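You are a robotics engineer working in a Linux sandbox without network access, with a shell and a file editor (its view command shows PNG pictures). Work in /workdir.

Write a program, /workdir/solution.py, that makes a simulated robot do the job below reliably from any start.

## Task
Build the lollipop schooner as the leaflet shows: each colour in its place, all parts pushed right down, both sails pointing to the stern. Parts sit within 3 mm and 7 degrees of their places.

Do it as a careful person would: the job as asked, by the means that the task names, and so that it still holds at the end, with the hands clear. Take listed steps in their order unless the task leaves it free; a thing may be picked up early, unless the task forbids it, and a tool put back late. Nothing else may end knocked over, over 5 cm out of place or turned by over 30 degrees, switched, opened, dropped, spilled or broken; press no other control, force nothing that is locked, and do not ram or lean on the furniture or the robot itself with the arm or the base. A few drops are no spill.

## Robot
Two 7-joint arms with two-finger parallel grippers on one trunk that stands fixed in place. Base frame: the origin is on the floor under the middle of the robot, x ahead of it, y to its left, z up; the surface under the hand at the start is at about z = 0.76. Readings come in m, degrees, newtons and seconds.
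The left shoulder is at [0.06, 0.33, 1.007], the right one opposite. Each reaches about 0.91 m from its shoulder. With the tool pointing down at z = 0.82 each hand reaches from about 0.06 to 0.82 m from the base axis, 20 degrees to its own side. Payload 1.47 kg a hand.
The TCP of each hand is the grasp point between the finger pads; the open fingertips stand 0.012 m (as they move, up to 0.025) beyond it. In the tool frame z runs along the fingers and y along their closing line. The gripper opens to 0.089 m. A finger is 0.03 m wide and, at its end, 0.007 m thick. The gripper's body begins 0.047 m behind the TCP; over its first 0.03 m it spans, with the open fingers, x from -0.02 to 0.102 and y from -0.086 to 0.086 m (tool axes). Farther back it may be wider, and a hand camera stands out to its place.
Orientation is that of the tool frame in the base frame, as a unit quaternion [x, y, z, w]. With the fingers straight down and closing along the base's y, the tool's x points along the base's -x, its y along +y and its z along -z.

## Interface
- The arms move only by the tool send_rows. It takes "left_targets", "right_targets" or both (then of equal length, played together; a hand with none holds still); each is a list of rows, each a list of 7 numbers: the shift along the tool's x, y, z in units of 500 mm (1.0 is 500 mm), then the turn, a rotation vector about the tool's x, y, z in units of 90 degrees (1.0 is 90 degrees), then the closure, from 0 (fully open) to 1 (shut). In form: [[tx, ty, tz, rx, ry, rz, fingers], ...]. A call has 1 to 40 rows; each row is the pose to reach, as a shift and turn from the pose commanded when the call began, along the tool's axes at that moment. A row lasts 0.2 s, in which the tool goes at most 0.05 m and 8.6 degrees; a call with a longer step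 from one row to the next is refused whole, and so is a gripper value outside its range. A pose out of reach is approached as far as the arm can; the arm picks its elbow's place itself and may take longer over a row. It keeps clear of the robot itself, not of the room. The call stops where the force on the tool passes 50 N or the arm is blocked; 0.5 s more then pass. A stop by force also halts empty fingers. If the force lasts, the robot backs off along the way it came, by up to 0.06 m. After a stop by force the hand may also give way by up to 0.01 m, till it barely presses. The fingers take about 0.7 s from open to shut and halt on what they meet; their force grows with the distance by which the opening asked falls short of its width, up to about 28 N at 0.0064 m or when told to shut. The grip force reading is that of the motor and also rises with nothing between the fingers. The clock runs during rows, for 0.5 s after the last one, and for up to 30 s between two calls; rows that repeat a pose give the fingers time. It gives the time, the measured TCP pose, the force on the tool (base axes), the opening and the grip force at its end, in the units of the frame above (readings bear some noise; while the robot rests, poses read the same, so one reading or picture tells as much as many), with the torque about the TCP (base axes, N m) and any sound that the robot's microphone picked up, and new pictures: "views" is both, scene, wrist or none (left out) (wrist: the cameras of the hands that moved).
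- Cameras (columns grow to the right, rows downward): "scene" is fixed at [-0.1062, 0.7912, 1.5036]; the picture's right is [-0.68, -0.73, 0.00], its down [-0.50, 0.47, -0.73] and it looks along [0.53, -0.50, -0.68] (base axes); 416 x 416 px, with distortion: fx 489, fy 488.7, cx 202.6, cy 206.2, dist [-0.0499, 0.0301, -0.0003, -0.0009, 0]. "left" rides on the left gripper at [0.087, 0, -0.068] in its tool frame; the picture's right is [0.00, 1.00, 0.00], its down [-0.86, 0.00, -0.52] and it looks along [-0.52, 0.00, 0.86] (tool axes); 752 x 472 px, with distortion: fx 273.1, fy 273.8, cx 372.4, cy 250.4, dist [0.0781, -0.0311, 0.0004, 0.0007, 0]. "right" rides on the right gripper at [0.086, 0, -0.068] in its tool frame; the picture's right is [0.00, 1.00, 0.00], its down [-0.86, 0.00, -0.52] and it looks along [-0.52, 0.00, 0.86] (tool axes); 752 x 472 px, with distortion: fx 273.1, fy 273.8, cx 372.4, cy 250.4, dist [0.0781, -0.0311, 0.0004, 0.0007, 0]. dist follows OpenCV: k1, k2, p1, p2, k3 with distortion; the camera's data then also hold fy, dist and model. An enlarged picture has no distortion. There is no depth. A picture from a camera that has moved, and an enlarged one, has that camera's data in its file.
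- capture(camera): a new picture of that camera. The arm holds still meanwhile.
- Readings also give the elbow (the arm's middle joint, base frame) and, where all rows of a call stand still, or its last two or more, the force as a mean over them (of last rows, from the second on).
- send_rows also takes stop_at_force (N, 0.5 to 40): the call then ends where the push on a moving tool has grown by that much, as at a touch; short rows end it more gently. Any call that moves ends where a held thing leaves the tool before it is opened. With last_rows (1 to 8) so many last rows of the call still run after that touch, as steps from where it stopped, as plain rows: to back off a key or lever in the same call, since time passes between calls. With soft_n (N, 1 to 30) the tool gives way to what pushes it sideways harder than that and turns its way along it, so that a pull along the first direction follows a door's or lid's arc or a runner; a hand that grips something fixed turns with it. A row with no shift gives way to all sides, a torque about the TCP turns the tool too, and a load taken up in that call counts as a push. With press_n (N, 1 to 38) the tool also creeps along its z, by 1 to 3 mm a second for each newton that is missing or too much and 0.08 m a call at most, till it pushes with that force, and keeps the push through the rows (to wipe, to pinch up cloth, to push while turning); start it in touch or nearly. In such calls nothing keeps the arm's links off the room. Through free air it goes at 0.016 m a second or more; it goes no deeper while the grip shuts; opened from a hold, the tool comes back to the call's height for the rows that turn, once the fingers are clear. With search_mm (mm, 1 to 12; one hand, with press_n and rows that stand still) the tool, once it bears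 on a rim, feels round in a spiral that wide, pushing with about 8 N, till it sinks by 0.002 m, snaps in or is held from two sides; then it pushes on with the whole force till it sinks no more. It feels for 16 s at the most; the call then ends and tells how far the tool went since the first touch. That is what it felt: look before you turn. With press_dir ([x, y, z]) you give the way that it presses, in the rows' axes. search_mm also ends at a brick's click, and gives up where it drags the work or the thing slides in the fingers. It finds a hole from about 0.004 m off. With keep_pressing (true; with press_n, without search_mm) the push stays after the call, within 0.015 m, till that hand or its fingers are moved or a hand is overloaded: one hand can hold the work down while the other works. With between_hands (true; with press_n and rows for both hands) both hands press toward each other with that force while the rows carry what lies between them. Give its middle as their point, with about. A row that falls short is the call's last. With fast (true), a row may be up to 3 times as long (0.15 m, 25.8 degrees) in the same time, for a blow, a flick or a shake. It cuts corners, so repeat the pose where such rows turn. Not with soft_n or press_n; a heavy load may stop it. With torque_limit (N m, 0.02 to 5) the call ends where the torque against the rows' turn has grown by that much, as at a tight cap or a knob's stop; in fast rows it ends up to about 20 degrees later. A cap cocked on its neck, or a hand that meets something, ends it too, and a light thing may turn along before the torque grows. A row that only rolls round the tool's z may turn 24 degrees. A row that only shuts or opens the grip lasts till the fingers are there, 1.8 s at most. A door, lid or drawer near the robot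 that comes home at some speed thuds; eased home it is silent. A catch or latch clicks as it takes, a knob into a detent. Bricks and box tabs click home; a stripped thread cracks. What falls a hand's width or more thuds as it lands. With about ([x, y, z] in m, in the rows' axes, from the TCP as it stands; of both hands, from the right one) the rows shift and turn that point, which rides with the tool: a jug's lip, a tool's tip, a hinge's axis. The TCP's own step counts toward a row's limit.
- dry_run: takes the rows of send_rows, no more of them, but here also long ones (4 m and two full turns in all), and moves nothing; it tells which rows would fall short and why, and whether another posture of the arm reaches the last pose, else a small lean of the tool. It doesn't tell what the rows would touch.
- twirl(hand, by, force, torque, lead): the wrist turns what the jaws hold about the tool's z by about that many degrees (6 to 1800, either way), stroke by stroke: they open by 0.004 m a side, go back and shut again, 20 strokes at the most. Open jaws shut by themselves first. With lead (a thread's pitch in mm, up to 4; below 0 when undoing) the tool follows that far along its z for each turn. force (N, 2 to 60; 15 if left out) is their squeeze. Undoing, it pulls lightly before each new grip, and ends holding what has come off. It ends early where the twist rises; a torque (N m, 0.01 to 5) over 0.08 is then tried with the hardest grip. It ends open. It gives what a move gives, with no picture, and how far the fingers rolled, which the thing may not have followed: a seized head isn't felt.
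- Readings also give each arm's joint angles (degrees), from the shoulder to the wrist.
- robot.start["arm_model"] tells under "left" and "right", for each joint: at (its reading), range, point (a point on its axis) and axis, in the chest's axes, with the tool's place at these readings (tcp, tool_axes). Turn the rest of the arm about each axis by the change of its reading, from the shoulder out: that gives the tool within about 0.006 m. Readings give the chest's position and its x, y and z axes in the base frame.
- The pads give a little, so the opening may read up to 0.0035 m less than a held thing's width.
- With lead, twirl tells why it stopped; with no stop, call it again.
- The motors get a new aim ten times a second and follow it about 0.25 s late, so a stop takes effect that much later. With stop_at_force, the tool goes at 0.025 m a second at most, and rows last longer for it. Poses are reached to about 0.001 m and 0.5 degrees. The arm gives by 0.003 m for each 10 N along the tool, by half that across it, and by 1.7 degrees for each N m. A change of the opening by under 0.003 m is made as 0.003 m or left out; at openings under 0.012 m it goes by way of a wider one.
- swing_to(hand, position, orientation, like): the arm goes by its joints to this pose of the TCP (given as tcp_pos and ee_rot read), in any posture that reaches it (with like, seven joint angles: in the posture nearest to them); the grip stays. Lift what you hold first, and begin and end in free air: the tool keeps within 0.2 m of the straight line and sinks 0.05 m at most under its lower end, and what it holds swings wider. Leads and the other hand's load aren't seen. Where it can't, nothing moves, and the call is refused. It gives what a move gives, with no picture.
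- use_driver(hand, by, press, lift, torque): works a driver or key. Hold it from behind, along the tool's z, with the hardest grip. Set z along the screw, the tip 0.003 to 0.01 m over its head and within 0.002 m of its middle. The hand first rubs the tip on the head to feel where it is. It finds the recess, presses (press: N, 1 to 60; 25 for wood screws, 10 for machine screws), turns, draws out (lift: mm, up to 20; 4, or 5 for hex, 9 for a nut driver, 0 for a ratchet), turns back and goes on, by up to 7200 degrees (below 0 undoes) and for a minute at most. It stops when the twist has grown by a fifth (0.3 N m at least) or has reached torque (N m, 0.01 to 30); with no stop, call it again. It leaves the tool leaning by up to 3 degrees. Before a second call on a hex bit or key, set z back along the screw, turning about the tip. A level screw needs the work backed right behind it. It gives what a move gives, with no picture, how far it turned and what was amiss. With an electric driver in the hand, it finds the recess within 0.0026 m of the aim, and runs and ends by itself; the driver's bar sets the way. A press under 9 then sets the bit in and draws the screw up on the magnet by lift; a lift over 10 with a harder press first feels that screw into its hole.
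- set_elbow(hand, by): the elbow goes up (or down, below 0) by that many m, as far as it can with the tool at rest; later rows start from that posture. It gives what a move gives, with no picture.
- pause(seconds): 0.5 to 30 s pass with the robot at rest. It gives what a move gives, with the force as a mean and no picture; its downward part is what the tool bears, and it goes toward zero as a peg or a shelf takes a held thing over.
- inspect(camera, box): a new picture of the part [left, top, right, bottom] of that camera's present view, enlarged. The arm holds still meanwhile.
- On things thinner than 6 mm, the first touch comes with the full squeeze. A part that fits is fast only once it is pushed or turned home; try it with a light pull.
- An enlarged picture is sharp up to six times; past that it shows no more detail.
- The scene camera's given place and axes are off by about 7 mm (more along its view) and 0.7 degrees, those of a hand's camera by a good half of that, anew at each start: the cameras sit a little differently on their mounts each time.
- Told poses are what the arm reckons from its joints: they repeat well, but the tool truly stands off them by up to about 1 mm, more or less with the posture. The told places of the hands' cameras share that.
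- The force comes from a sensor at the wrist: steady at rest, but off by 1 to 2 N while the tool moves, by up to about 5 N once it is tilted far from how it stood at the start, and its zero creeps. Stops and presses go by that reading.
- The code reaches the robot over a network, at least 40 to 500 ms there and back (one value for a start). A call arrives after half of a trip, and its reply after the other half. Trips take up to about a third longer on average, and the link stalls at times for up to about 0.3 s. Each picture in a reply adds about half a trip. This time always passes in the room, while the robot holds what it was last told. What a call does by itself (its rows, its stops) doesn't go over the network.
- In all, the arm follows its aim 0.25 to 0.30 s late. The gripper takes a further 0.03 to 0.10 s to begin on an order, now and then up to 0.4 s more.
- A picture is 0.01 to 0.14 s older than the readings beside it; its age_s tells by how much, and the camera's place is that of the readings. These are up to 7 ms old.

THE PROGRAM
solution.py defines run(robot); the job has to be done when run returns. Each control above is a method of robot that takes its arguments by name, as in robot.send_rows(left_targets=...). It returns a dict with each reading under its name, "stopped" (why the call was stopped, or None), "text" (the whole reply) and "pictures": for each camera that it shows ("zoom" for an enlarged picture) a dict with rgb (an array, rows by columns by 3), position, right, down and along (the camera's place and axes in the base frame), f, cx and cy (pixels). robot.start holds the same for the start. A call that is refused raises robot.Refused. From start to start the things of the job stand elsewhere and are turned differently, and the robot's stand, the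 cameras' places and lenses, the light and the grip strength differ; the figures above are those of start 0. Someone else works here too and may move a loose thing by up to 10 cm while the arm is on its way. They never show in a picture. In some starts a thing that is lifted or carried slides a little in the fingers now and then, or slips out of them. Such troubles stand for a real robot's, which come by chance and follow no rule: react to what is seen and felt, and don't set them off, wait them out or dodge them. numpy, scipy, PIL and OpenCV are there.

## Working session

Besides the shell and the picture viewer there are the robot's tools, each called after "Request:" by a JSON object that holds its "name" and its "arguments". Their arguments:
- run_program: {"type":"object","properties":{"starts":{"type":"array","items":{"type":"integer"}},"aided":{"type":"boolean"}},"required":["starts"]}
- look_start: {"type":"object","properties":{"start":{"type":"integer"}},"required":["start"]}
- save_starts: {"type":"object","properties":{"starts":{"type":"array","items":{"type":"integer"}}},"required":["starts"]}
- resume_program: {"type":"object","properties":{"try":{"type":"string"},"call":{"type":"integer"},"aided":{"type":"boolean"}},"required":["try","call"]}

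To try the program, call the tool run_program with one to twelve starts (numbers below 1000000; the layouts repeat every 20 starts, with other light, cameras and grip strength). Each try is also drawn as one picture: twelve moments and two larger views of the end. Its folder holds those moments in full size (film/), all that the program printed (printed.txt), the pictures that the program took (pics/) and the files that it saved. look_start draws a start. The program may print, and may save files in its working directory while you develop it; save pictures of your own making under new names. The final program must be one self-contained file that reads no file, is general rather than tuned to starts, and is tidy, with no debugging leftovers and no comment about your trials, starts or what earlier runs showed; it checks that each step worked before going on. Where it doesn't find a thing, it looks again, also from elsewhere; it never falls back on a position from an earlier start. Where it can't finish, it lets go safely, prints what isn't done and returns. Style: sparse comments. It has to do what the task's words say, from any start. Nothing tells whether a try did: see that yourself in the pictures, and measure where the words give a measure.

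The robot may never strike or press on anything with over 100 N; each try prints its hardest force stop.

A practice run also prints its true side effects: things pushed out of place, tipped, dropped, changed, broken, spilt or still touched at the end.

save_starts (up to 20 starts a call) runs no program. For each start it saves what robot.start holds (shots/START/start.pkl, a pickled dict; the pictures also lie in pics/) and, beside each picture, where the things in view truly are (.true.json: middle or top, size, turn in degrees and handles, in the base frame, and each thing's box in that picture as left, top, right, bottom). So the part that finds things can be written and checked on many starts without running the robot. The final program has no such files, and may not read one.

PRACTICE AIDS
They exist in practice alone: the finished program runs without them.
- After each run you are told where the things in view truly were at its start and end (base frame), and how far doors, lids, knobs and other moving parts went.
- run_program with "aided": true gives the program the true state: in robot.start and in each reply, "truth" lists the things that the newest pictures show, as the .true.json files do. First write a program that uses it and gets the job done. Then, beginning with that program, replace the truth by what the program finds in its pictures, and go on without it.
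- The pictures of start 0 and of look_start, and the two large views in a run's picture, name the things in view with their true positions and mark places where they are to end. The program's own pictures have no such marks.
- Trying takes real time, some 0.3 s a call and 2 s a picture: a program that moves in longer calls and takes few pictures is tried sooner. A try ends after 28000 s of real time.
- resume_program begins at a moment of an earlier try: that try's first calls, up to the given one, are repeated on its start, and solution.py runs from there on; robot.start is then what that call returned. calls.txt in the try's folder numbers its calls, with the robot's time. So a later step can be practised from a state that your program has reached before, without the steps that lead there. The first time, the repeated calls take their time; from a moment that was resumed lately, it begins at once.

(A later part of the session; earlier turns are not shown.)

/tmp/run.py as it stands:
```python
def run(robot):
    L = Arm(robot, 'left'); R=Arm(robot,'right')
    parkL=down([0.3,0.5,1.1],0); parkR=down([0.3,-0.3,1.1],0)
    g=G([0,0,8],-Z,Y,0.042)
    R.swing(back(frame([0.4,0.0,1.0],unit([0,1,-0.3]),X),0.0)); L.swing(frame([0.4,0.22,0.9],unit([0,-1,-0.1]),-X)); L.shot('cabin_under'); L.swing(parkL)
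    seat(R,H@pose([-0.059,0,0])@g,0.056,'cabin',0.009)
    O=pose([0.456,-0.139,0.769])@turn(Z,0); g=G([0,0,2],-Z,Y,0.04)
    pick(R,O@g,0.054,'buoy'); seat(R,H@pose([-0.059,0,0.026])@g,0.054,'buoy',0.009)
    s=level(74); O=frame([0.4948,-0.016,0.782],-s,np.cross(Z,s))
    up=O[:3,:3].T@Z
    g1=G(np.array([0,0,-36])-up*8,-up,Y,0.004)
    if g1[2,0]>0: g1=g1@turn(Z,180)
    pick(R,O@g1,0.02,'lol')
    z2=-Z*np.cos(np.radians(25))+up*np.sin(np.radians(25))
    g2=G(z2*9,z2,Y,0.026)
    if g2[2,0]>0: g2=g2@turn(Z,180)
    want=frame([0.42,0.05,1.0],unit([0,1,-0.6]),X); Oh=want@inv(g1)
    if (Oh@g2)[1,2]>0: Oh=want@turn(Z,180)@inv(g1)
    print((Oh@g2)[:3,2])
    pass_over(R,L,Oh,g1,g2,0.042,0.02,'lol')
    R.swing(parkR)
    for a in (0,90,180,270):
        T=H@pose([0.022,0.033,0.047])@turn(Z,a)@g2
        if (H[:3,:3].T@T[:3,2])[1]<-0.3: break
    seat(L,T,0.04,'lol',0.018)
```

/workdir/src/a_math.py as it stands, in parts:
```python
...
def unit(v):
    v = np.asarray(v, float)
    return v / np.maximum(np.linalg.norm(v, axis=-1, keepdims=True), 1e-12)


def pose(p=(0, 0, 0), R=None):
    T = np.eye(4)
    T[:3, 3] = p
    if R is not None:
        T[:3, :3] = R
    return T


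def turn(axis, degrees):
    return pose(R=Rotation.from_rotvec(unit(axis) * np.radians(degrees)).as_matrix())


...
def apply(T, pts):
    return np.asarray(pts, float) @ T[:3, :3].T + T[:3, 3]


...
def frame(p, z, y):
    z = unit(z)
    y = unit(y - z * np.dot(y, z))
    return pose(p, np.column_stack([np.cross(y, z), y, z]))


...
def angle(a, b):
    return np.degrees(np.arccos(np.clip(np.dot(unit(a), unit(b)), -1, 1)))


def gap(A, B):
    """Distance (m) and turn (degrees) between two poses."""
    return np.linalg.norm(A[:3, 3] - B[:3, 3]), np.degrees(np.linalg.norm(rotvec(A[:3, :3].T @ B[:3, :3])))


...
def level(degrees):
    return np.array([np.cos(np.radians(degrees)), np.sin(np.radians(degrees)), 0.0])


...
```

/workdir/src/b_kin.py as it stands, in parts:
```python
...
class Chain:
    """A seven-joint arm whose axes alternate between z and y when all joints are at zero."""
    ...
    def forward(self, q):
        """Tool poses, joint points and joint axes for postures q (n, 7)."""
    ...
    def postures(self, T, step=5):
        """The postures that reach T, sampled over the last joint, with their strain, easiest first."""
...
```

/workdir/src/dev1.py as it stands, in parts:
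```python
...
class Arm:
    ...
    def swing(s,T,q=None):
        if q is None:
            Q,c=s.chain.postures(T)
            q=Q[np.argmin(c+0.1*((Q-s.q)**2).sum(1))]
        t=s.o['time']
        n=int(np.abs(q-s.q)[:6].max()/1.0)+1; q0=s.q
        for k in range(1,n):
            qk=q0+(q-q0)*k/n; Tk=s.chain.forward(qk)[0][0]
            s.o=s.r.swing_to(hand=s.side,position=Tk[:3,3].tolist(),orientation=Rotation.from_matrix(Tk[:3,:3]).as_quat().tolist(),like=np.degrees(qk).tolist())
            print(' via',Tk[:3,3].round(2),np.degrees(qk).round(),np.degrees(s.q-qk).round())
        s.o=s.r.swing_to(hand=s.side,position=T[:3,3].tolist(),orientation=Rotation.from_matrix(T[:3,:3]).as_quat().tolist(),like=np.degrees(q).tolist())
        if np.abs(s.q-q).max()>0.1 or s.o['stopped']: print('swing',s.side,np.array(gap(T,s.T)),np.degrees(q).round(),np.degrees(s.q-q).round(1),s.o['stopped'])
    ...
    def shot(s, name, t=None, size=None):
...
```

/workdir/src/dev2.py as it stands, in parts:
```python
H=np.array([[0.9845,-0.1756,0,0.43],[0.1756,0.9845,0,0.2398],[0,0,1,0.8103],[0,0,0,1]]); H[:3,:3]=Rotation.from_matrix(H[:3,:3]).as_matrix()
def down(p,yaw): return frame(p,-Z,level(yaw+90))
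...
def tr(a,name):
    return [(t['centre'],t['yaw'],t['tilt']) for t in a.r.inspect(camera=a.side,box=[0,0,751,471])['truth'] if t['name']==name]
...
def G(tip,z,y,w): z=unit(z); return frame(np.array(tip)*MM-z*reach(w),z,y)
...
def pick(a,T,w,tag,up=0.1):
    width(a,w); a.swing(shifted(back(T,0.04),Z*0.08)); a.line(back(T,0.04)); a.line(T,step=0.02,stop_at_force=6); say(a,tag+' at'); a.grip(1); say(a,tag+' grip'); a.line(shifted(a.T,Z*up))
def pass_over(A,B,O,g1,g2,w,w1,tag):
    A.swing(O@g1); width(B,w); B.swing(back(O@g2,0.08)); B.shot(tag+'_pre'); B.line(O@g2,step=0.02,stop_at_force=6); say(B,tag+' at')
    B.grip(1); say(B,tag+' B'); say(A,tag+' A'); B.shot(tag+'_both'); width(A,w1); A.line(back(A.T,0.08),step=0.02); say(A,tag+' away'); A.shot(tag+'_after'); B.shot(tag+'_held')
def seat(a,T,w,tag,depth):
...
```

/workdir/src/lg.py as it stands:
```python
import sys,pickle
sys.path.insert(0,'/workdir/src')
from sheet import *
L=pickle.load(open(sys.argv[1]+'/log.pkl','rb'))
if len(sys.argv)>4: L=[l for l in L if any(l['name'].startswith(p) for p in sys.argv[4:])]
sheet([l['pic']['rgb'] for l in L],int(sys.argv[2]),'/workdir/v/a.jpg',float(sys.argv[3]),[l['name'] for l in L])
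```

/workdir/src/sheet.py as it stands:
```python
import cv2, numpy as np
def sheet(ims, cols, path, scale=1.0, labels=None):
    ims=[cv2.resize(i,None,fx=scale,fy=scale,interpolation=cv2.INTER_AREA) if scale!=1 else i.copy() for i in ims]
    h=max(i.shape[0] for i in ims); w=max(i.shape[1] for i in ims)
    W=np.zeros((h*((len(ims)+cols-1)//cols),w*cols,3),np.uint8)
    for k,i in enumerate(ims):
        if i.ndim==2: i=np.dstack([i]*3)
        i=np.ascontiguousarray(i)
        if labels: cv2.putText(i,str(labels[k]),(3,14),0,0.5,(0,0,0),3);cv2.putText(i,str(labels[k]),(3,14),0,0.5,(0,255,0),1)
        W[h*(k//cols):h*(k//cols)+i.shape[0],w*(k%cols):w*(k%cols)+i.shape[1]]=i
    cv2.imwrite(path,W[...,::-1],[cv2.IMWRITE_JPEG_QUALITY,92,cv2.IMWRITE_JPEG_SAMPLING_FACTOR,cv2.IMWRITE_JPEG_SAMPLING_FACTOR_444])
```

Request:
{"name": "run_program", "arguments": {"starts": [0], "aided": true}}

```text
start 0: the program ran to its end; ended at 396 s after 182 calls; force stops 0; side effects: none; picture: runs/011_start0/film.png
truly, at the start (base frame, m): boat hull middle [0.454, 0.245, 0.789], turned 10.0 degrees; mast middle [0.381, 0.524, 0.867], turned -88.0 degrees; red sail middle [0.529, 0.442, 0.817], turned -88.0 degrees; yellow pennant middle [0.411, 0.579, 0.779], turned -171.0 degrees; mast middle [0.383, 0.449, 0.867], turned -88.0 degrees; white sail middle [0.463, 0.449, 0.817], turned -88.0 degrees; blue pennant middle [0.332, 0.611, 0.779], turned -73.0 degrees; red lollipop middle [0.502, 0.009, 0.782], turned -16.0 degrees; teal lollipop middle [0.484, -0.072, 0.778], turned -14.0 degrees; teal lollipop middle [0.494, -0.095, 0.778], turned 170.0 degrees; red lollipop middle [0.528, -0.125, 0.811], turned -89.0 degrees; white cabin middle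 [0.425, 0.023, 0.786], turned 24.0 degrees; small lifebuoy middle [0.456, -0.139, 0.775], turned 69.0 degrees; red rudder middle [0.401, -0.076, 0.775], turned -105.0 degrees; lollipop board middle [0.453, -0.096, 0.785], turned -89.0 degrees; rigging board middle [0.452, 0.507, 0.782], turned -88.0 degrees
truly, at the end (base frame, m): boat hull middle [0.454, 0.245, 0.789], turned 10.0 degrees; mast middle [0.381, 0.524, 0.867], turned -88.0 degrees; red sail middle [0.529, 0.442, 0.817], turned -88.0 degrees; yellow pennant middle [0.411, 0.579, 0.779], turned -171.0 degrees; mast middle [0.383, 0.449, 0.867], turned -88.0 degrees; white sail middle [0.463, 0.449, 0.817], turned -88.0 degrees; blue pennant middle [0.332, 0.611, 0.779], turned -73.0 degrees; red lollipop middle [0.502, 0.009, 0.782], turned -16.0 degrees; teal lollipop middle [0.484, -0.072, 0.778], turned -14.0 degrees; teal lollipop middle [0.494, -0.095, 0.778], turned 170.0 degrees; red lollipop middle [0.528, -0.125, 0.811], turned -89.0 degrees; white cabin middle [0.425, 0.023, 0.786], turned 24.0 degrees; small lifebuoy middle [0.456, -0.139, 0.775], turned 69.0 degrees; red rudder middle [0.401, -0.076, 0.775], turned -105.0 degrees; lollipop board middle [0.453, -0.096, 0.785], turned -89.0 degrees
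 via [0.28 0.58 1.13] [-82. -31.  22. 117.  12.  92. 148.] [ 1.  0. -0. -0. -0. -0.  0.]
90
```

```bash
cd /workdir; cat > /tmp/t.py <<'EOF'
exec(open('/workdir/src/tools.py').read())
S=pickle.load(open('shots/0/start.pkl','rb'))
ch=Chain(S['arm_model']['right'],pose(S['chest position'],np.array(S['chest axes']).T))
def stats(q0,q):
    P=ch.forward(np.linspace(q0,q,40))[0][:,:3,3]; d=unit(P[-1]-P[0]); e=P-P[0]; t=np.clip(e@d,0,np.linalg.norm(P[-1]-P[0])); off=np.linalg.norm(e-t[:,None]*d,axis=1).max()
    return off,min(P[0,2],P[-1,2])-P[:,2].min()
for q0,q,q1,ok,t in pickle.load(open('runs/011_start0/sw.pkl','rb')):
    o,s=stats(q0,q); dev=np.degrees(np.abs(q1-q).max()); m=np.degrees(np.abs(q1-q0).max())
    if dev>4 or o>0.15 or s>0.03 or not 0.8<(t-0.8)/(m/57)<1.25: print(np.degrees(q).round(),'dev %.0f off %.2f sink %.3f t %.1f max %.0f'%(dev,o,s,t,m), np.degrees(q1).round() if dev>8 else '')
print(stats(np.radians([-67,-51,92,111,53,76,164]),np.radians([-49,-23,64,144,101,83,-130])))
EOF
python3 /tmp/t.py
```

```text
[ -46.   61.   90.  127.   15.   34. -150.] dev 3 off 0.16 sink 0.157 t 2.5 max 81 
[-48.  -3.  27. 105.  28. 110.  60.] dev 8 off 0.15 sink 0.108 t 4.9 max 208 [-57.  -4.  35. 105.  28. 110.  60.]
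[102.  41. -93.  83.  27.  95. 165.] dev 1 off 0.04 sink 0.031 t 1.8 max 49 
[  -7.    3.   65.  119.  -47.  119. -110.] dev 0 off 0.08 sink 0.047 t 4.3 max 180 
[ 24.  14.   9.  85.   1.  86. -55.] dev 1 off 0.05 sink 0.038 t 1.9 max 55 
[-11.  -1.  10.  98.   9.  94. -55.] dev 7 off 0.01 sink 0.001 t 3.7 max 150 
[ -50.   26.   78.   97.   14.   74. -150.] dev 0 off 0.06 sink 0.061 t 2.6 max 95 
[  5. -15.   7. 128.   5.  65. 120.] dev 0 off 0.02 sink 0.000 t 1.4 max 25 
[  69.   49.  -23.   39.  -32.  108. -145.] dev 4 off 0.08 sink 0.000 t 5.9 max 264 
[  39.    3.  -35.  106.   -3.   91. -155.] dev 12 off 0.01 sink 0.000 t 4.2 max 174 [  27.    3.  -23.  106.   -4.   92. -155.]
[ 135.  -31.  -67.  134. -105.   59.   30.] dev 4 off 0.10 sink 0.000 t 4.4 max 186 
[ 63.  14. -39.  83.   2. 134.  35.] dev 2 off 0.15 sink 0.000 t 2.9 max 105 
[  88.    2.  -36.   92.    3.  100. -105.] dev 21 off 0.03 sink 0.000 t 5.5 max 239 [  67.    2.  -15.   92.    2.  100. -104.]
[ 129.    1.  -87.  102.  -24.   66. -120.] dev 12 off 0.04 sink 0.024 t 1.8 max 48 [ 117.    0.  -76.  102.  -25.   67. -120.]
[ 47.  -8.  15. 132. -58.  37. 130.] dev 2 off 0.06 sink 0.046 t 3.2 max 124 
[ 15.  42.  19.  65.  28. 106.  60.] dev 1 off 0.05 sink 0.044 t 2.4 max 85 
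[ -45.   45.   49.   70.    4.  120. -155.] dev 0 off 0.05 sink 0.001 t 3.2 max 80 
[-13.  -7.  33.  99.   3. 102.   5.] dev 1 off 0.02 sink 0.000 t 4.2 max 135 
[ 14.  -6.  19. 108.   1. 110. -90.] dev 6 off 0.02 sink 0.000 t 2.0 max 61 
[ 55.  -8.   2. 124. -27.  91.  10.] dev 8 off 0.04 sink 0.000 t 2.4 max 88 
[-16. -28. -17. 145.  45.  94.  75.] dev 0 off 0.08 sink 0.036 t 2.8 max 105 
[ 39.  11.  12.  79. -13.  94.  75.] dev 0 off 0.05 sink 0.003 t 2.9 max 65 
[  1. -22.   8. 145.  78.  34. -45.] dev 1 off 0.04 sink 0.000 t 3.9 max 120 
[  68.   15.   -5.  103.  -52.  103. -130.] dev 3 off 0.13 sink 0.084 t 3.7 max 130 
[ 76.  -7. -19. 127. -55. 111.  25.] dev 4 off 0.01 sink 0.000 t 3.8 max 154 
[ 16.  46.  12.  62.  42. 114. -50.] dev 1 off 0.09 sink 0.040 t 2.6 max 96 
[-51. -47.  48. 152.  96.  39. -35.] dev 3 off 0.16 sink 0.000 t 2.5 max 90 
[ -63.   17.   64.   98.    9.  137. -145.] dev 2 off 0.04 sink 0.040 t 5.5 max 246 
(np.float64(0.022374818608993683), np.float64(0.0))
```

```bash
cd /workdir; cat src/a_math.py src/b_kin.py src/dev1.py src/dev2.py > solution.py; cat >> solution.py <<'EOF'
def run(robot):
    L = Arm(robot, 'left'); R=Arm(robot,'right'); rng=np.random.default_rng(1); D=[]
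    def go(a,q,tag=''):
        T=a.chain.forward(q)[0][0]; q0=a.q; t=a.o['time']; a.o=robot.pause(seconds=0.5); t=a.o['time']
        try:
            a.o=robot.swing_to(hand=a.side,position=T[:3,3].tolist(),orientation=Rotation.from_matrix(T[:3,:3]).as_quat().tolist(),like=np.degrees(q).tolist()); ok=a.o['stopped'] or True
        except robot.Refused as e: ok=False
        D.append((q0,q,a.q,ok,a.o['time']-t)); pickle.dump(D,open('sw.pkl','wb'))
        print(tag,ok,T[:3,3].round(2),'tilt %.0f'%angle(T[:3,2],-Z),'turn %.0f'%gap(T,a.chain.forward(q0)[0][0])[1],np.degrees(q).round())
    q0=R.q; qe=np.radians([-49,-23,64,144,101,83,-130])
    for t in np.linspace(0,1,7)[1:]: go(R,q0+(qe-q0)*t,'line')
    while len(D)<24:
        p=rng.uniform([0.28,-0.35,0.98],[0.52,0.1,1.12]); tilt=np.radians(rng.uniform(0,90)); z=-Z*np.cos(tilt)+level(rng.uniform(0,360))*np.sin(tilt)
        T=frame(p,z,rng.normal(size=3)); Q,c=R.chain.postures(T)
        if len(Q) and c[0]<3: go(R,Q[np.argmin(c+0.1*((Q-R.q)**2).sum(1))])
EOF
```

```text
(no output)
```

Request:
{"name": "resume_program", "arguments": {"try": "runs/008_start0", "call": 36, "aided": true}}

```text
start 0: the program ran to its end; ended at 141 s after 48 calls; force stops 0; side effects: boat cabin is still touched; picture: runs/012_start0/film.png
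truly, at the start (base frame, m): boat hull middle [0.454, 0.245, 0.789], turned 10.0 degrees; mast middle [0.381, 0.524, 0.867], turned -88.0 degrees; red sail middle [0.529, 0.442, 0.817], turned -88.0 degrees; yellow pennant middle [0.411, 0.579, 0.779], turned -171.0 degrees; mast middle [0.383, 0.449, 0.867], turned -88.0 degrees; white sail middle [0.463, 0.449, 0.817], turned -88.0 degrees; blue pennant middle [0.332, 0.611, 0.779], turned -73.0 degrees; red lollipop middle [0.502, 0.009, 0.782], turned -16.0 degrees; teal lollipop middle [0.484, -0.072, 0.778], turned -14.0 degrees; teal lollipop middle [0.494, -0.095, 0.778], turned 170.0 degrees; red lollipop middle [0.528, -0.125, 0.811], turned -89.0 degrees; white cabin middle [0.425, 0.023, 0.786], turned 24.0 degrees; small lifebuoy middle [0.456, -0.139, 0.775], turned 69.0 degrees; red rudder middle [0.401, -0.076, 0.775], turned -105.0 degrees; lollipop board middle [0.453, -0.096, 0.785], turned -89.0 degrees; rigging board middle [0.452, 0.507, 0.782], turned -88.0 degrees
truly, at the end (base frame, m): boat hull middle [0.454, 0.245, 0.789], turned 10.0 degrees; mast middle [0.381, 0.524, 0.867], turned -88.0 degrees; red sail middle [0.529, 0.442, 0.817], turned -88.0 degrees; yellow pennant middle [0.411, 0.579, 0.779], turned -171.0 degrees; mast middle [0.383, 0.449, 0.867], turned -88.0 degrees; white sail middle [0.463, 0.449, 0.817], turned -88.0 degrees; blue pennant middle [0.332, 0.611, 0.779], turned -73.0 degrees; red lollipop middle [0.502, 0.009, 0.782], turned -16.0 degrees; teal lollipop middle [0.484, -0.072, 0.778], turned -14.0 degrees; teal lollipop middle [0.494, -0.095, 0.778], turned 170.0 degrees; red lollipop middle [0.528, -0.125, 0.811], turned -89.0 degrees; white cabin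 middle [0.48, -0.291, 1.069], turned -126.0 degrees; small lifebuoy middle [0.456, -0.139, 0.775], turned 69.0 degrees; red rudder middle [0.307, 0.219, 0.799], turned 10.0 degrees; wrapped lifebuoy biscuit middle [0.694, -0.387, 0.831], turned -119.0 degrees; striped menu card middle [0.677, -0.254, 0.799], turned -121.0 degrees
line True [0.41 0.02 0.92] tilt 13 turn 44 [-64. -46.  88. 116.  62.  77. 115.]
line True [0.4  0.03 0.94] tilt 25 turn 44 [-61. -42.  83. 122.  69.  78.  66.]
line True [0.4  0.03 0.96] tilt 38 turn 44 [-58. -37.  78. 127.  77.  79.  17.]
line True [0.39 0.02 0.97] tilt 50 turn 44 [-55. -32.  73. 133.  85.  80. -32.]
line True [0.4  0.01 0.99] tilt 62 turn 43 [-52. -28.  69. 138.  93.  82. -81.]
line True [0.4 0.  1. ] tilt 73 turn 43 [ -49.  -23.   64.  144.  101.   83. -130.]
 False [0.4  0.08 1.  ] tilt 85 turn 76 [  1.  17.  25. 121.  83.  80. 155.]
 False [ 0.41 -0.34  1.09] tilt 48 turn 165 [-95.   5.  75. 103.  28. 112.  75.]
 True [ 0.31 -0.17  1.01] tilt 24 turn 135 [  47.  -22.   -1.  131.  -17.   88. -150.]
 True [ 0.51 -0.02  1.06] tilt 25 turn 50 [ 111.  -17.  -74.  115.   -9.   47. -145.]
 True [ 0.47 -0.07  1.11] tilt 4 turn 83 [ 66.   5. -37.  88.   4.  91. 125.]
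 True [ 0.48 -0.04  1.09] tilt 17 turn 60 [102.  43. -93.  83.  26.  96. 165.]
 True [0.49 0.04 1.05] tilt 25 turn 138 [ 97.   6. -52. 107. -15.  52.  65.]
 True [ 0.38 -0.08  0.98] tilt 61 turn 73 [-15. -46.  72. 145. -24.  45. 150.]
 True [ 0.34 -0.    1.01] tilt 75 turn 91 [  50.  -31.   13.  160. -113.   37.  130.]
 True [ 0.36 -0.04  1.  ] tilt 36 turn 147 [-11. -55.  60. 146.  32.  42. 150.]
 True [ 0.43 -0.18  1.08] tilt 59 turn 107 [-132.  -47.  102.   72.   54.  152.  160.]
 True [ 0.36 -0.11  1.01] tilt 90 turn 96 [-82. -46.  71. 158. 107. 132. 100.]
 True [ 0.46 -0.04  1.  ] tilt 34 turn 138 [ 2. 22. 26. 88. 18. 91. 25.]
 True [ 0.48 -0.02  1.03] tilt 40 turn 53 [12. 18.  9. 90. 34. 90. 70.]
 True [ 0.36 -0.21  1.06] tilt 87 turn 172 [  52.    9.    7.  120.  -51.  125. -110.]
 False [ 0.5  -0.04  1.05] tilt 7 turn 113 [ 23.  15.  11.  84.   1.  87. -55.]
 False [ 0.47 -0.22  1.09] tilt 47 turn 122 [  4. -33.  -3. 142.  48.  49.  85.]
 True [ 0.48 -0.29  1.08] tilt 17 turn 134 [-49.   1.  49.  96.  10.  97. -55.]
```

```bash
cd /workdir; python3 - <<'EOF'
s=open('src/dev1.py').read()
s=s.replace("n=int(np.abs(q-s.q)[:6].max()/1.0)+1","n=int(np.abs(q-s.q).max()/(0.8 if s.g>0.99 else 2))+1")
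s=s.replace("            print(' via',Tk[:3,3].round(2),np.degrees(qk).round(),np.degrees(s.q-qk).round())\n","")
open('src/dev1.py','w').write(s)
EOF
cat src/a_math.py src/b_kin.py src/dev1.py src/dev2.py /tmp/run.py > solution.py; cat >> solution.py <<'EOF'
    # pennant: cap at local origin, flag toward -x
    O=pose([0.411,0.579,0.769])@turn(Z,-171); O=O@pose([0.0165,0,0]); g=G([-4,0,3],-Z,-Y,0.014)
    pick(L,O@g,0.03,'pen')
    L.swing(frame([0.4,0.2,1.05],unit([0,-1,-0.3]),-X)); R.swing(frame([0.4,0.0,0.95],unit([0,1,-0.1]),X)); R.shot('pen_under',apply(L.T,[0,0,0.025]),0.06); R.swing(parkR)
    seat(L,pose([0.381,0.524,0.946])@turn(Z,10)@g,0.03,'pen',0.015)
EOF
```

```text
(no output)
```

Request:
{"name": "resume_program", "arguments": {"try": "runs/008_start0", "call": 36, "aided": true}}

```text
start 0: the program ran to its end; ended at 208 s after 103 calls; force stops 2, the hardest at 63 N; side effects: none; picture: runs/013_start0/film.png
truly, at the start (base frame, m): boat hull middle [0.454, 0.245, 0.789], turned 10.0 degrees; mast middle [0.381, 0.524, 0.867], turned -88.0 degrees; red sail middle [0.529, 0.442, 0.817], turned -88.0 degrees; yellow pennant middle [0.411, 0.579, 0.779], turned -171.0 degrees; mast middle [0.383, 0.449, 0.867], turned -88.0 degrees; white sail middle [0.463, 0.449, 0.817], turned -88.0 degrees; blue pennant middle [0.332, 0.611, 0.779], turned -73.0 degrees; red lollipop middle [0.502, 0.009, 0.782], turned -16.0 degrees; teal lollipop middle [0.484, -0.072, 0.778], turned -14.0 degrees; teal lollipop middle [0.494, -0.095, 0.778], turned 170.0 degrees; red lollipop middle [0.528, -0.125, 0.811], turned -89.0 degrees; white cabin middle [0.425, 0.023, 0.786], turned 24.0 degrees; small lifebuoy middle [0.456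, -0.139, 0.775], turned 69.0 degrees; red rudder middle [0.401, -0.076, 0.775], turned -105.0 degrees; lollipop board middle [0.453, -0.096, 0.785], turned -89.0 degrees; rigging board middle [0.452, 0.507, 0.782], turned -88.0 degrees
truly, at the end (base frame, m): boat hull middle [0.454, 0.245, 0.789], turned 10.0 degrees; mast middle [0.362, 0.503, 0.867], turned -75.0 degrees; red sail middle [0.515, 0.434, 0.817], turned -83.0 degrees; yellow pennant middle [0.425, 0.565, 0.774], turned 180.0 degrees; mast middle [0.37, 0.428, 0.867], turned -115.0 degrees; white sail middle [0.45, 0.436, 0.817], turned -83.0 degrees; blue pennant middle [0.305, 0.586, 0.779], turned -69.0 degrees; red lollipop middle [0.502, 0.009, 0.782], turned -16.0 degrees; teal lollipop middle [0.483, -0.067, 0.778], turned -9.0 degrees; teal lollipop middle [0.494, -0.095, 0.778], turned 170.0 degrees; red lollipop middle [0.528, -0.125, 0.811], turned -89.0 degrees; white cabin middle [0.372, 0.23, 0.827], turned 10.0 degrees; small lifebuoy middle [0.372, 0.23, 0.842], turned 81.0 degrees; red rudder middle [0.307, 0.219, 0.799], turned 10.0 degrees; rigging board middle [0.433, 0.492, 0.782], turned -83.0 degrees; lollipop board middle [0.453, -0.096, 0.785], turned -89.0 degrees
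swing left [  0.1684 118.0012] [ -78.   26.   57.  143.   56.   76. -150.] [ 22.2 -35.5 -32.   -8.4 -21.6   5.1 124.3] stopped (left hand): the force on the tool passed its limit at 58 N (the readings are from after the stop); the commanded pose is now the measured one
cabin touch [371.6 229.8 841.4] F [-0.1  0.7  0.8] w 0.0416 g 27.3 stopped in row 5 (right hand): the force on the tool changed by as much as was asked; the commanded pose now lies on the row's line, as far along as the tool got []
   left -0.6
cabin press [372.  230.3 841.3] F [-0.9 -2.   8.8] w 0.0416 g 28.0 None []
   left -0.7
swing right [0.0002 0.1146] [   6.   -2.   20.  128.    1.   54. -155.] [ 6.1  0.1 -6.1 -0.1 -0.2  0.2  0.2] None
buoy at [ 456.3 -138.2  794.7] F [0.1 0.1 0.1] w 0.0536 g 0.0 None []
buoy grip [ 456.3 -138.2  794.8] F [0.2 0.1 0.2] w 0.0384 g 27.6 None []
buoy touch [371.9 229.5 861.5] F [-0.3 -0.5  3.2] w 0.0384 g 27.8 None []
   left -0.7
buoy press [372.1 230.2 861.8] F [-1.1 -2.2  9.9] w 0.0384 g 27.8 None []
   left -0.4
lol at [505.4  18.9 820.7] F [-0.2 -0.3  1.2] w 0.0204 g 0.0 stopped in row 2 (right hand): the force on the tool changed by as much as was asked; the commanded pose now lies on the row's line, as far along as the tool got []
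lol grip [505.   18.2 820.5] F [0.3 0.  0.2] w 0.0 g 20.5 None []
[ 0.     -0.8287 -0.5597]
lol at [ 419.7   95.9 1031.7] F [ 0.1 -0.1  0. ] w 0.042 g 0.0 None []
lol B [ 419.7   96.  1031.3] F [ 0.3  0.1 -0.1] w 0.0 g 20.2 None []
lol A [420.3  49.6 999.9] F [0.4 0.  0.2] w 0.0 g 21.1 None []
lol away [ 420.   -18.6 1041.3] F [0.3 0.1 0.1] w 0.02 g 0.1 None []
lol touch [444.5 282.1 868.7] F [ 0.  -0.1  0.5] w 0.0 g 20.7 None []
   left -3.0
lol press [445.  282.4 838.4] F [-2.   0.2  6. ] w 0.0 g 21.7 None []
   left -33.3
pen at [398.3 576.6 796.3] F [0.2 0.  0.4] w 0.03 g 0.1 None []
pen grip [398.3 576.6 796.4] F [0.2 0.  0.4] w 0.014 g 27.6 None []
pen touch [377.4 523.2 971.2] F [-0.1 -0.1  0.5] w 0.014 g 27.7 None []
   left -2.8
pen press [377.1 523.3 938.9] F [-0.6 -0.3  0.3] w 0.014 g 27.6 None []
   left -35.1
```

```bash
cd /workdir; python3 src/lg.py runs/013_start0 4 0.55; grep -n "force" runs/013_start0/printed.txt | grep passed | cut -c1-100
```

```text
1:swing left [  0.1684 118.0012] [ -78.   26.   57.  143.   56.   76. -150.] [ 22.2 -35.5 -32.   -8.
```

View /workdir/v/a.jpg

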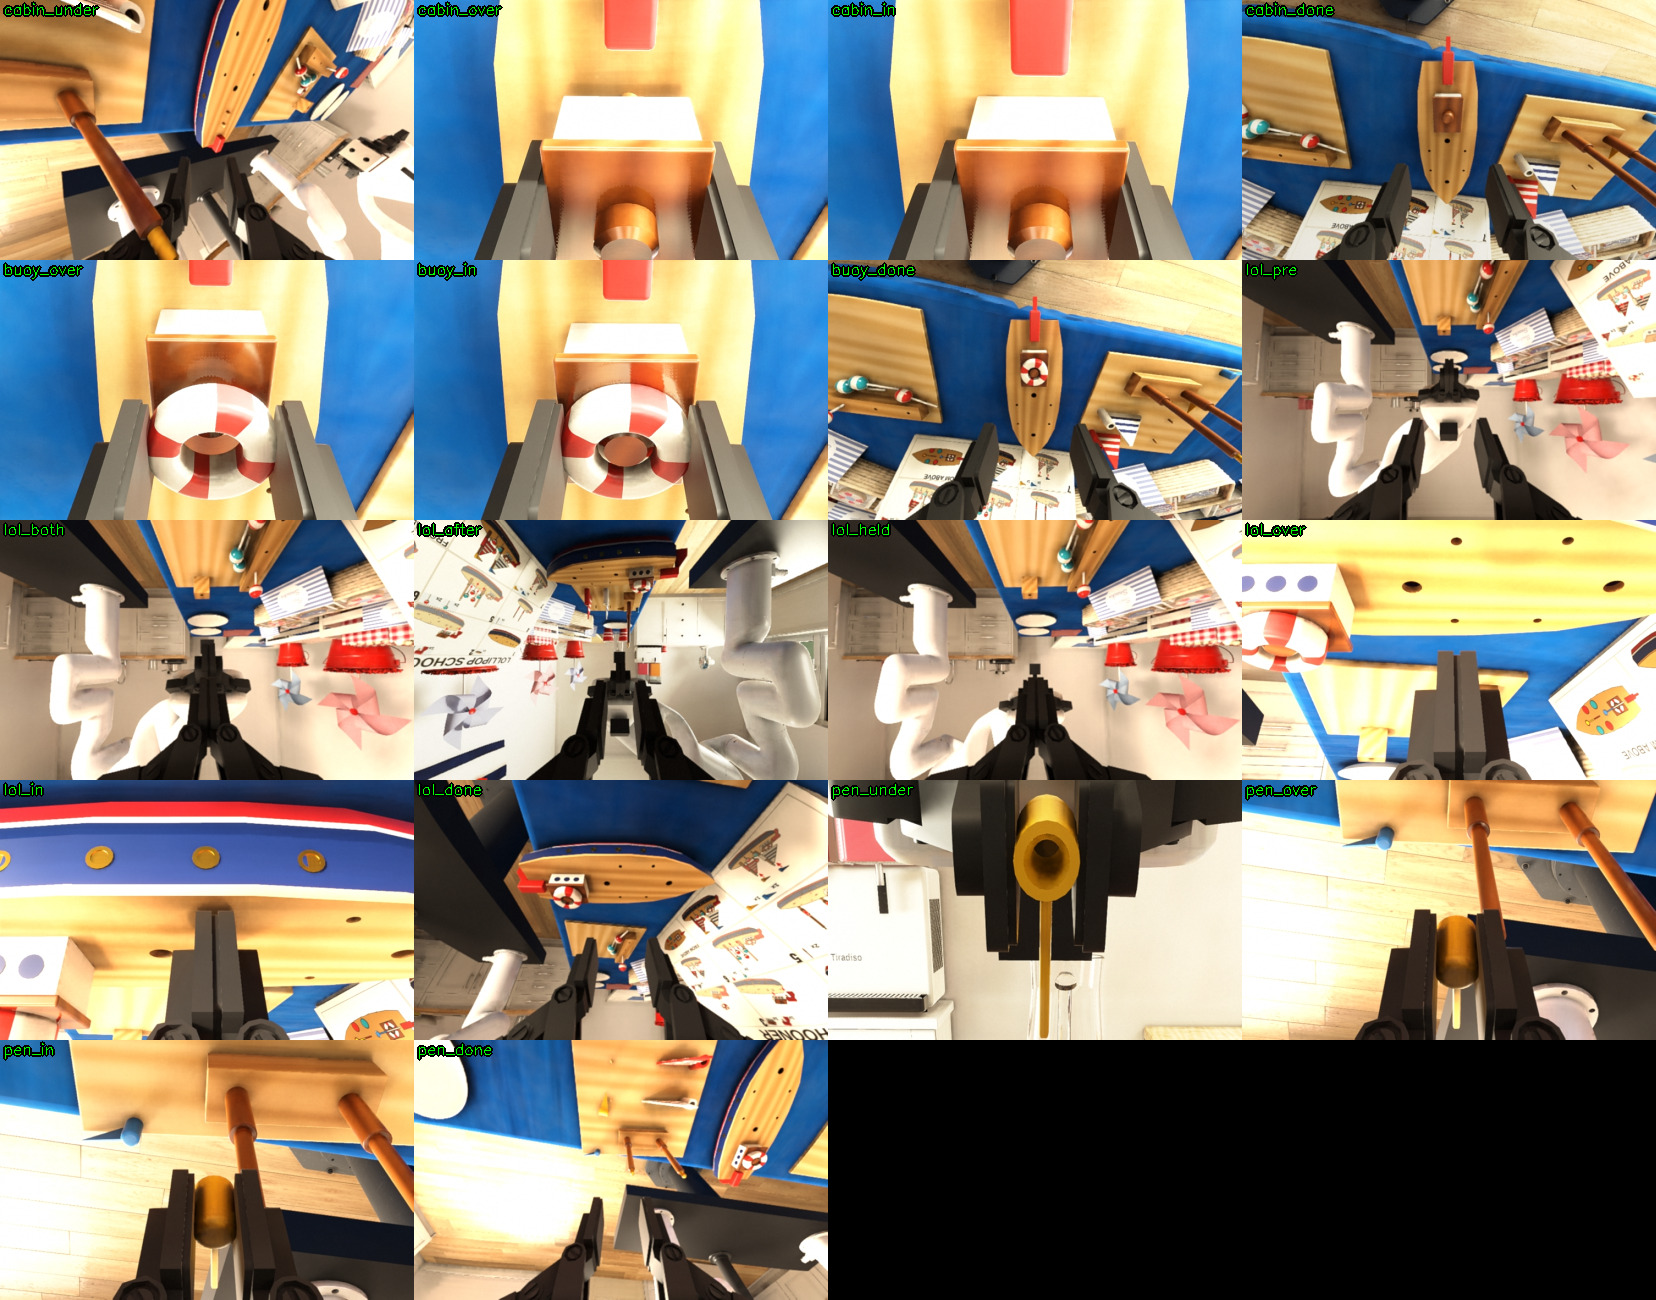

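```bash
cd /workdir; cat src/a_math.py src/b_kin.py src/dev1.py src/dev2.py > solution.py; cat >> solution.py <<'EOF'
def run(robot):
    L = Arm(robot, 'left'); R=Arm(robot,'right')
    parkL=down([0.3,0.5,1.15],0)
    O=pose([0.528,-0.125,0.837])
    z2=-Z*np.cos(np.radians(25))+Y*np.sin(np.radians(25)); g2=G(z2*8,z2,X,0.026)
    if g2[2,0]>0: g2=g2@turn(Z,180)
    pick(R,O@g2,0.04,'lol'); R.shot('held0',apply(R.T,[0,0,0.04]),0.1)
    g1=G([0,-8,-38],-Y,X,0.004)
    if g1[2,0]>0: g1=g1@turn(Z,180)
    Oh=pose([0.40,0.0,1.05])@turn(X,35)
    L.swing(down([0.35,0.3,1.2],90))
    pass_over(R,L,Oh,g2,g1,0.02,0.042,'a')
    R.shot('a_zoom',Oh[:3,3],0.12)
    pass_over(L,R,Oh,g1,g2,0.042,0.02,'b')
    L.shot('b_zoom',Oh[:3,3]-Z*0.03,0.12)
    L.swing(down([0.35,0.3,1.2],90)); L.swing(parkL)
    seat(R,H@pose([0.070,-0.033,0.047])@g2,0.04,'lol',0.018); print(tr(R,'red lollipop'))
    pick(R,H@pose([0.070,-0.033,0.047])@g2,0.04,'again')
    seat(R,H@pose([0.0245,-0.033,0.047])@g2,0.04,'off',0.018); print(tr(R,'red lollipop'))
EOF
```

```text
(no output)
```

Request:
{"name": "run_program", "arguments": {"starts": [0], "aided": true}}

```text
start 0: the program ran to its end; ended at 127 s after 70 calls; force stops 0; side effects: boat lollipop broken; picture: runs/014_start0/film.png
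truly, at the start (base frame, m): boat hull middle [0.454, 0.245, 0.789], turned 10.0 degrees; mast middle [0.381, 0.524, 0.867], turned -88.0 degrees; red sail middle [0.529, 0.442, 0.817], turned -88.0 degrees; yellow pennant middle [0.411, 0.579, 0.779], turned -171.0 degrees; mast middle [0.383, 0.449, 0.867], turned -88.0 degrees; white sail middle [0.463, 0.449, 0.817], turned -88.0 degrees; blue pennant middle [0.332, 0.611, 0.779], turned -73.0 degrees; red lollipop middle [0.502, 0.009, 0.782], turned -16.0 degrees; teal lollipop middle [0.484, -0.072, 0.778], turned -14.0 degrees; teal lollipop middle [0.494, -0.095, 0.778], turned 170.0 degrees; red lollipop middle [0.528, -0.125, 0.811], turned -89.0 degrees; white cabin middle [0.425, 0.023, 0.786], turned 24.0 degrees; small lifebuoy middle [0.456, -0.139, 0.775], turned 69.0 degrees; red rudder middle [0.401, -0.076, 0.775], turned -105.0 degrees; lollipop board middle [0.453, -0.096, 0.785], turned -89.0 degrees; rigging board middle [0.452, 0.507, 0.782], turned -88.0 degrees
truly, at the end (base frame, m): boat hull middle [0.458, 0.249, 0.789], turned 5.0 degrees; mast middle [0.381, 0.524, 0.867], turned -88.0 degrees; red sail middle [0.529, 0.442, 0.817], turned -88.0 degrees; yellow pennant middle [0.411, 0.579, 0.779], turned -171.0 degrees; mast middle [0.383, 0.449, 0.867], turned -88.0 degrees; white sail middle [0.463, 0.449, 0.817], turned -88.0 degrees; blue pennant middle [0.332, 0.611, 0.779], turned -73.0 degrees; red lollipop middle [0.501, 0.009, 0.782], turned -16.0 degrees; teal lollipop middle [0.484, -0.072, 0.778], turned -14.0 degrees; teal lollipop middle [0.493, -0.095, 0.778], turned 170.0 degrees; red lollipop middle [0.438, 0.198, 0.812], turned -164.0 degrees; white cabin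 middle [0.425, 0.023, 0.786], turned 24.0 degrees; small lifebuoy middle [0.456, -0.139, 0.775], turned 69.0 degrees; red rudder middle [0.401, -0.076, 0.775], turned -105.0 degrees; schooner leaflet middle [0.72, 0.18, 0.893], turned -90.0 degrees; lollipop board middle [0.453, -0.096, 0.785], turned -89.0 degrees
swing right [0.0004 0.1324] [ 50.   3. -39. 117.  31.  59.  85.] [-10.1  -0.3  10.4   0.   -0.6  -0.3   0.5] None
lol at [ 528.2 -131.6  851.8] F [0.2 0.2 0.4] w 0.04 g 0.0 None []
lol grip [ 528.2 -131.6  852. ] F [0.3 0.1 0.8] w 0.022 g 27.8 None []
a at [ 399.9   36.1 1027.8] F [-0.1  0.2  0. ] w 0.0196 g 0.1 None []
a B [ 400.    36.1 1027.6] F [1.1 0.2 0.2] w 0.0028 g 24.3 None []
a A [ 399.6  -14.6 1058.4] F [ 0.2 -0.4 -0.1] w 0.022 g 28.3 None []
a away [ 399.8  -84.  1098.3] F [0.4 0.  0.2] w 0.0424 g 0.0 None []
b at [ 398.9  -14.2 1058.4] F [ 0.3 -0.2 -0.1] w 0.0424 g 0.0 None []
b B [ 399.2  -14.4 1058.4] F [0.6 0.6 0. ] w 0.0152 g 28.0 None []
b A [ 399.9   35.6 1028.4] F [ 0.2 -0.1  0. ] w 0.0024 g 24.3 None []
b away [ 400.   101.3 1074.7] F [-0.3  0.  -0.3] w 0.02 g 0.0 None []
lol touch [506.3 213.2 889.3] F [ 0.  -0.1  0.9] w 0.0152 g 28.1 stopped in row 4 (right hand): the force on the tool changed by as much as was asked; the commanded pose now lies on the row's line, as far along as the tool got []
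   left 16.7
lol search [506.2 213.6 862.3] F [-1.1  1.   7.1] w 0.0152 g 27.8 None []
   left -10.3 time: 84.1|left_tcp_pos: [0.2999, 0.5, 1.1501]|left_ee_rot: [0.001, 1.0, 0.0, 0.0]|left_ft_force: [0.0, 0.2, 0.0]|left_mean force: [-0.26, 0.16, 0.05]|left_moment: [-0.02, 0.0, 0.0]|left_gripper_width
lol press [506.7 213.4 862.2] F [-1.6  0.3  9.9] w 0.0152 g 27.6 None []
   left -10.4
[([0.501, 0.009, 0.782], -16.0, 90), ([0.503, 0.219, 0.825], -80.0, 6)]
again at [505.5 212.8 872.1] F [0.4 0.1 0.2] w 0.04 g 0.2 None []
again grip [505.5 212.8 871.9] F [0.2 0.1 0.3] w 0.0152 g 27.6 None []
off touch [461.8 205.1 895.7] F [0.5 0.3 0.9] w 0.0152 g 27.4 stopped in row 2 (right hand): the force on the tool changed by as much as was asked; the commanded pose now lies on the row's line, as far along as the tool got []
   left 23.1
off search [462.3 204.6 892.1] F [ 1.6 -0.4  7.4] w 0.0152 g 27.8 None []
   left 19.5 time: 119.6|left_tcp_pos: [0.2999, 0.5, 1.1501]|left_ee_rot: [0.001, 1.0, 0.0, 0.0]|left_ft_force: [0.0, -0.2, 0.3]|left_mean force: [0.02, -0.12, 0.23]|left_moment: [0.03, 0.01, 0.0]|left_gripper_wid
off press [462.2 205.5 891.7] F [ 0.4 -1.  10.8] w 0.0152 g 27.7 None []
   left 19.1
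[([0.501, 0.009, 0.782], -16.0, 90), ([0.438, 0.198, 0.812], -164.0, 74)]
```

```bash
cd /workdir; python3 src/lg.py runs/014_start0 4 0.55
```

```text
(no output)
```

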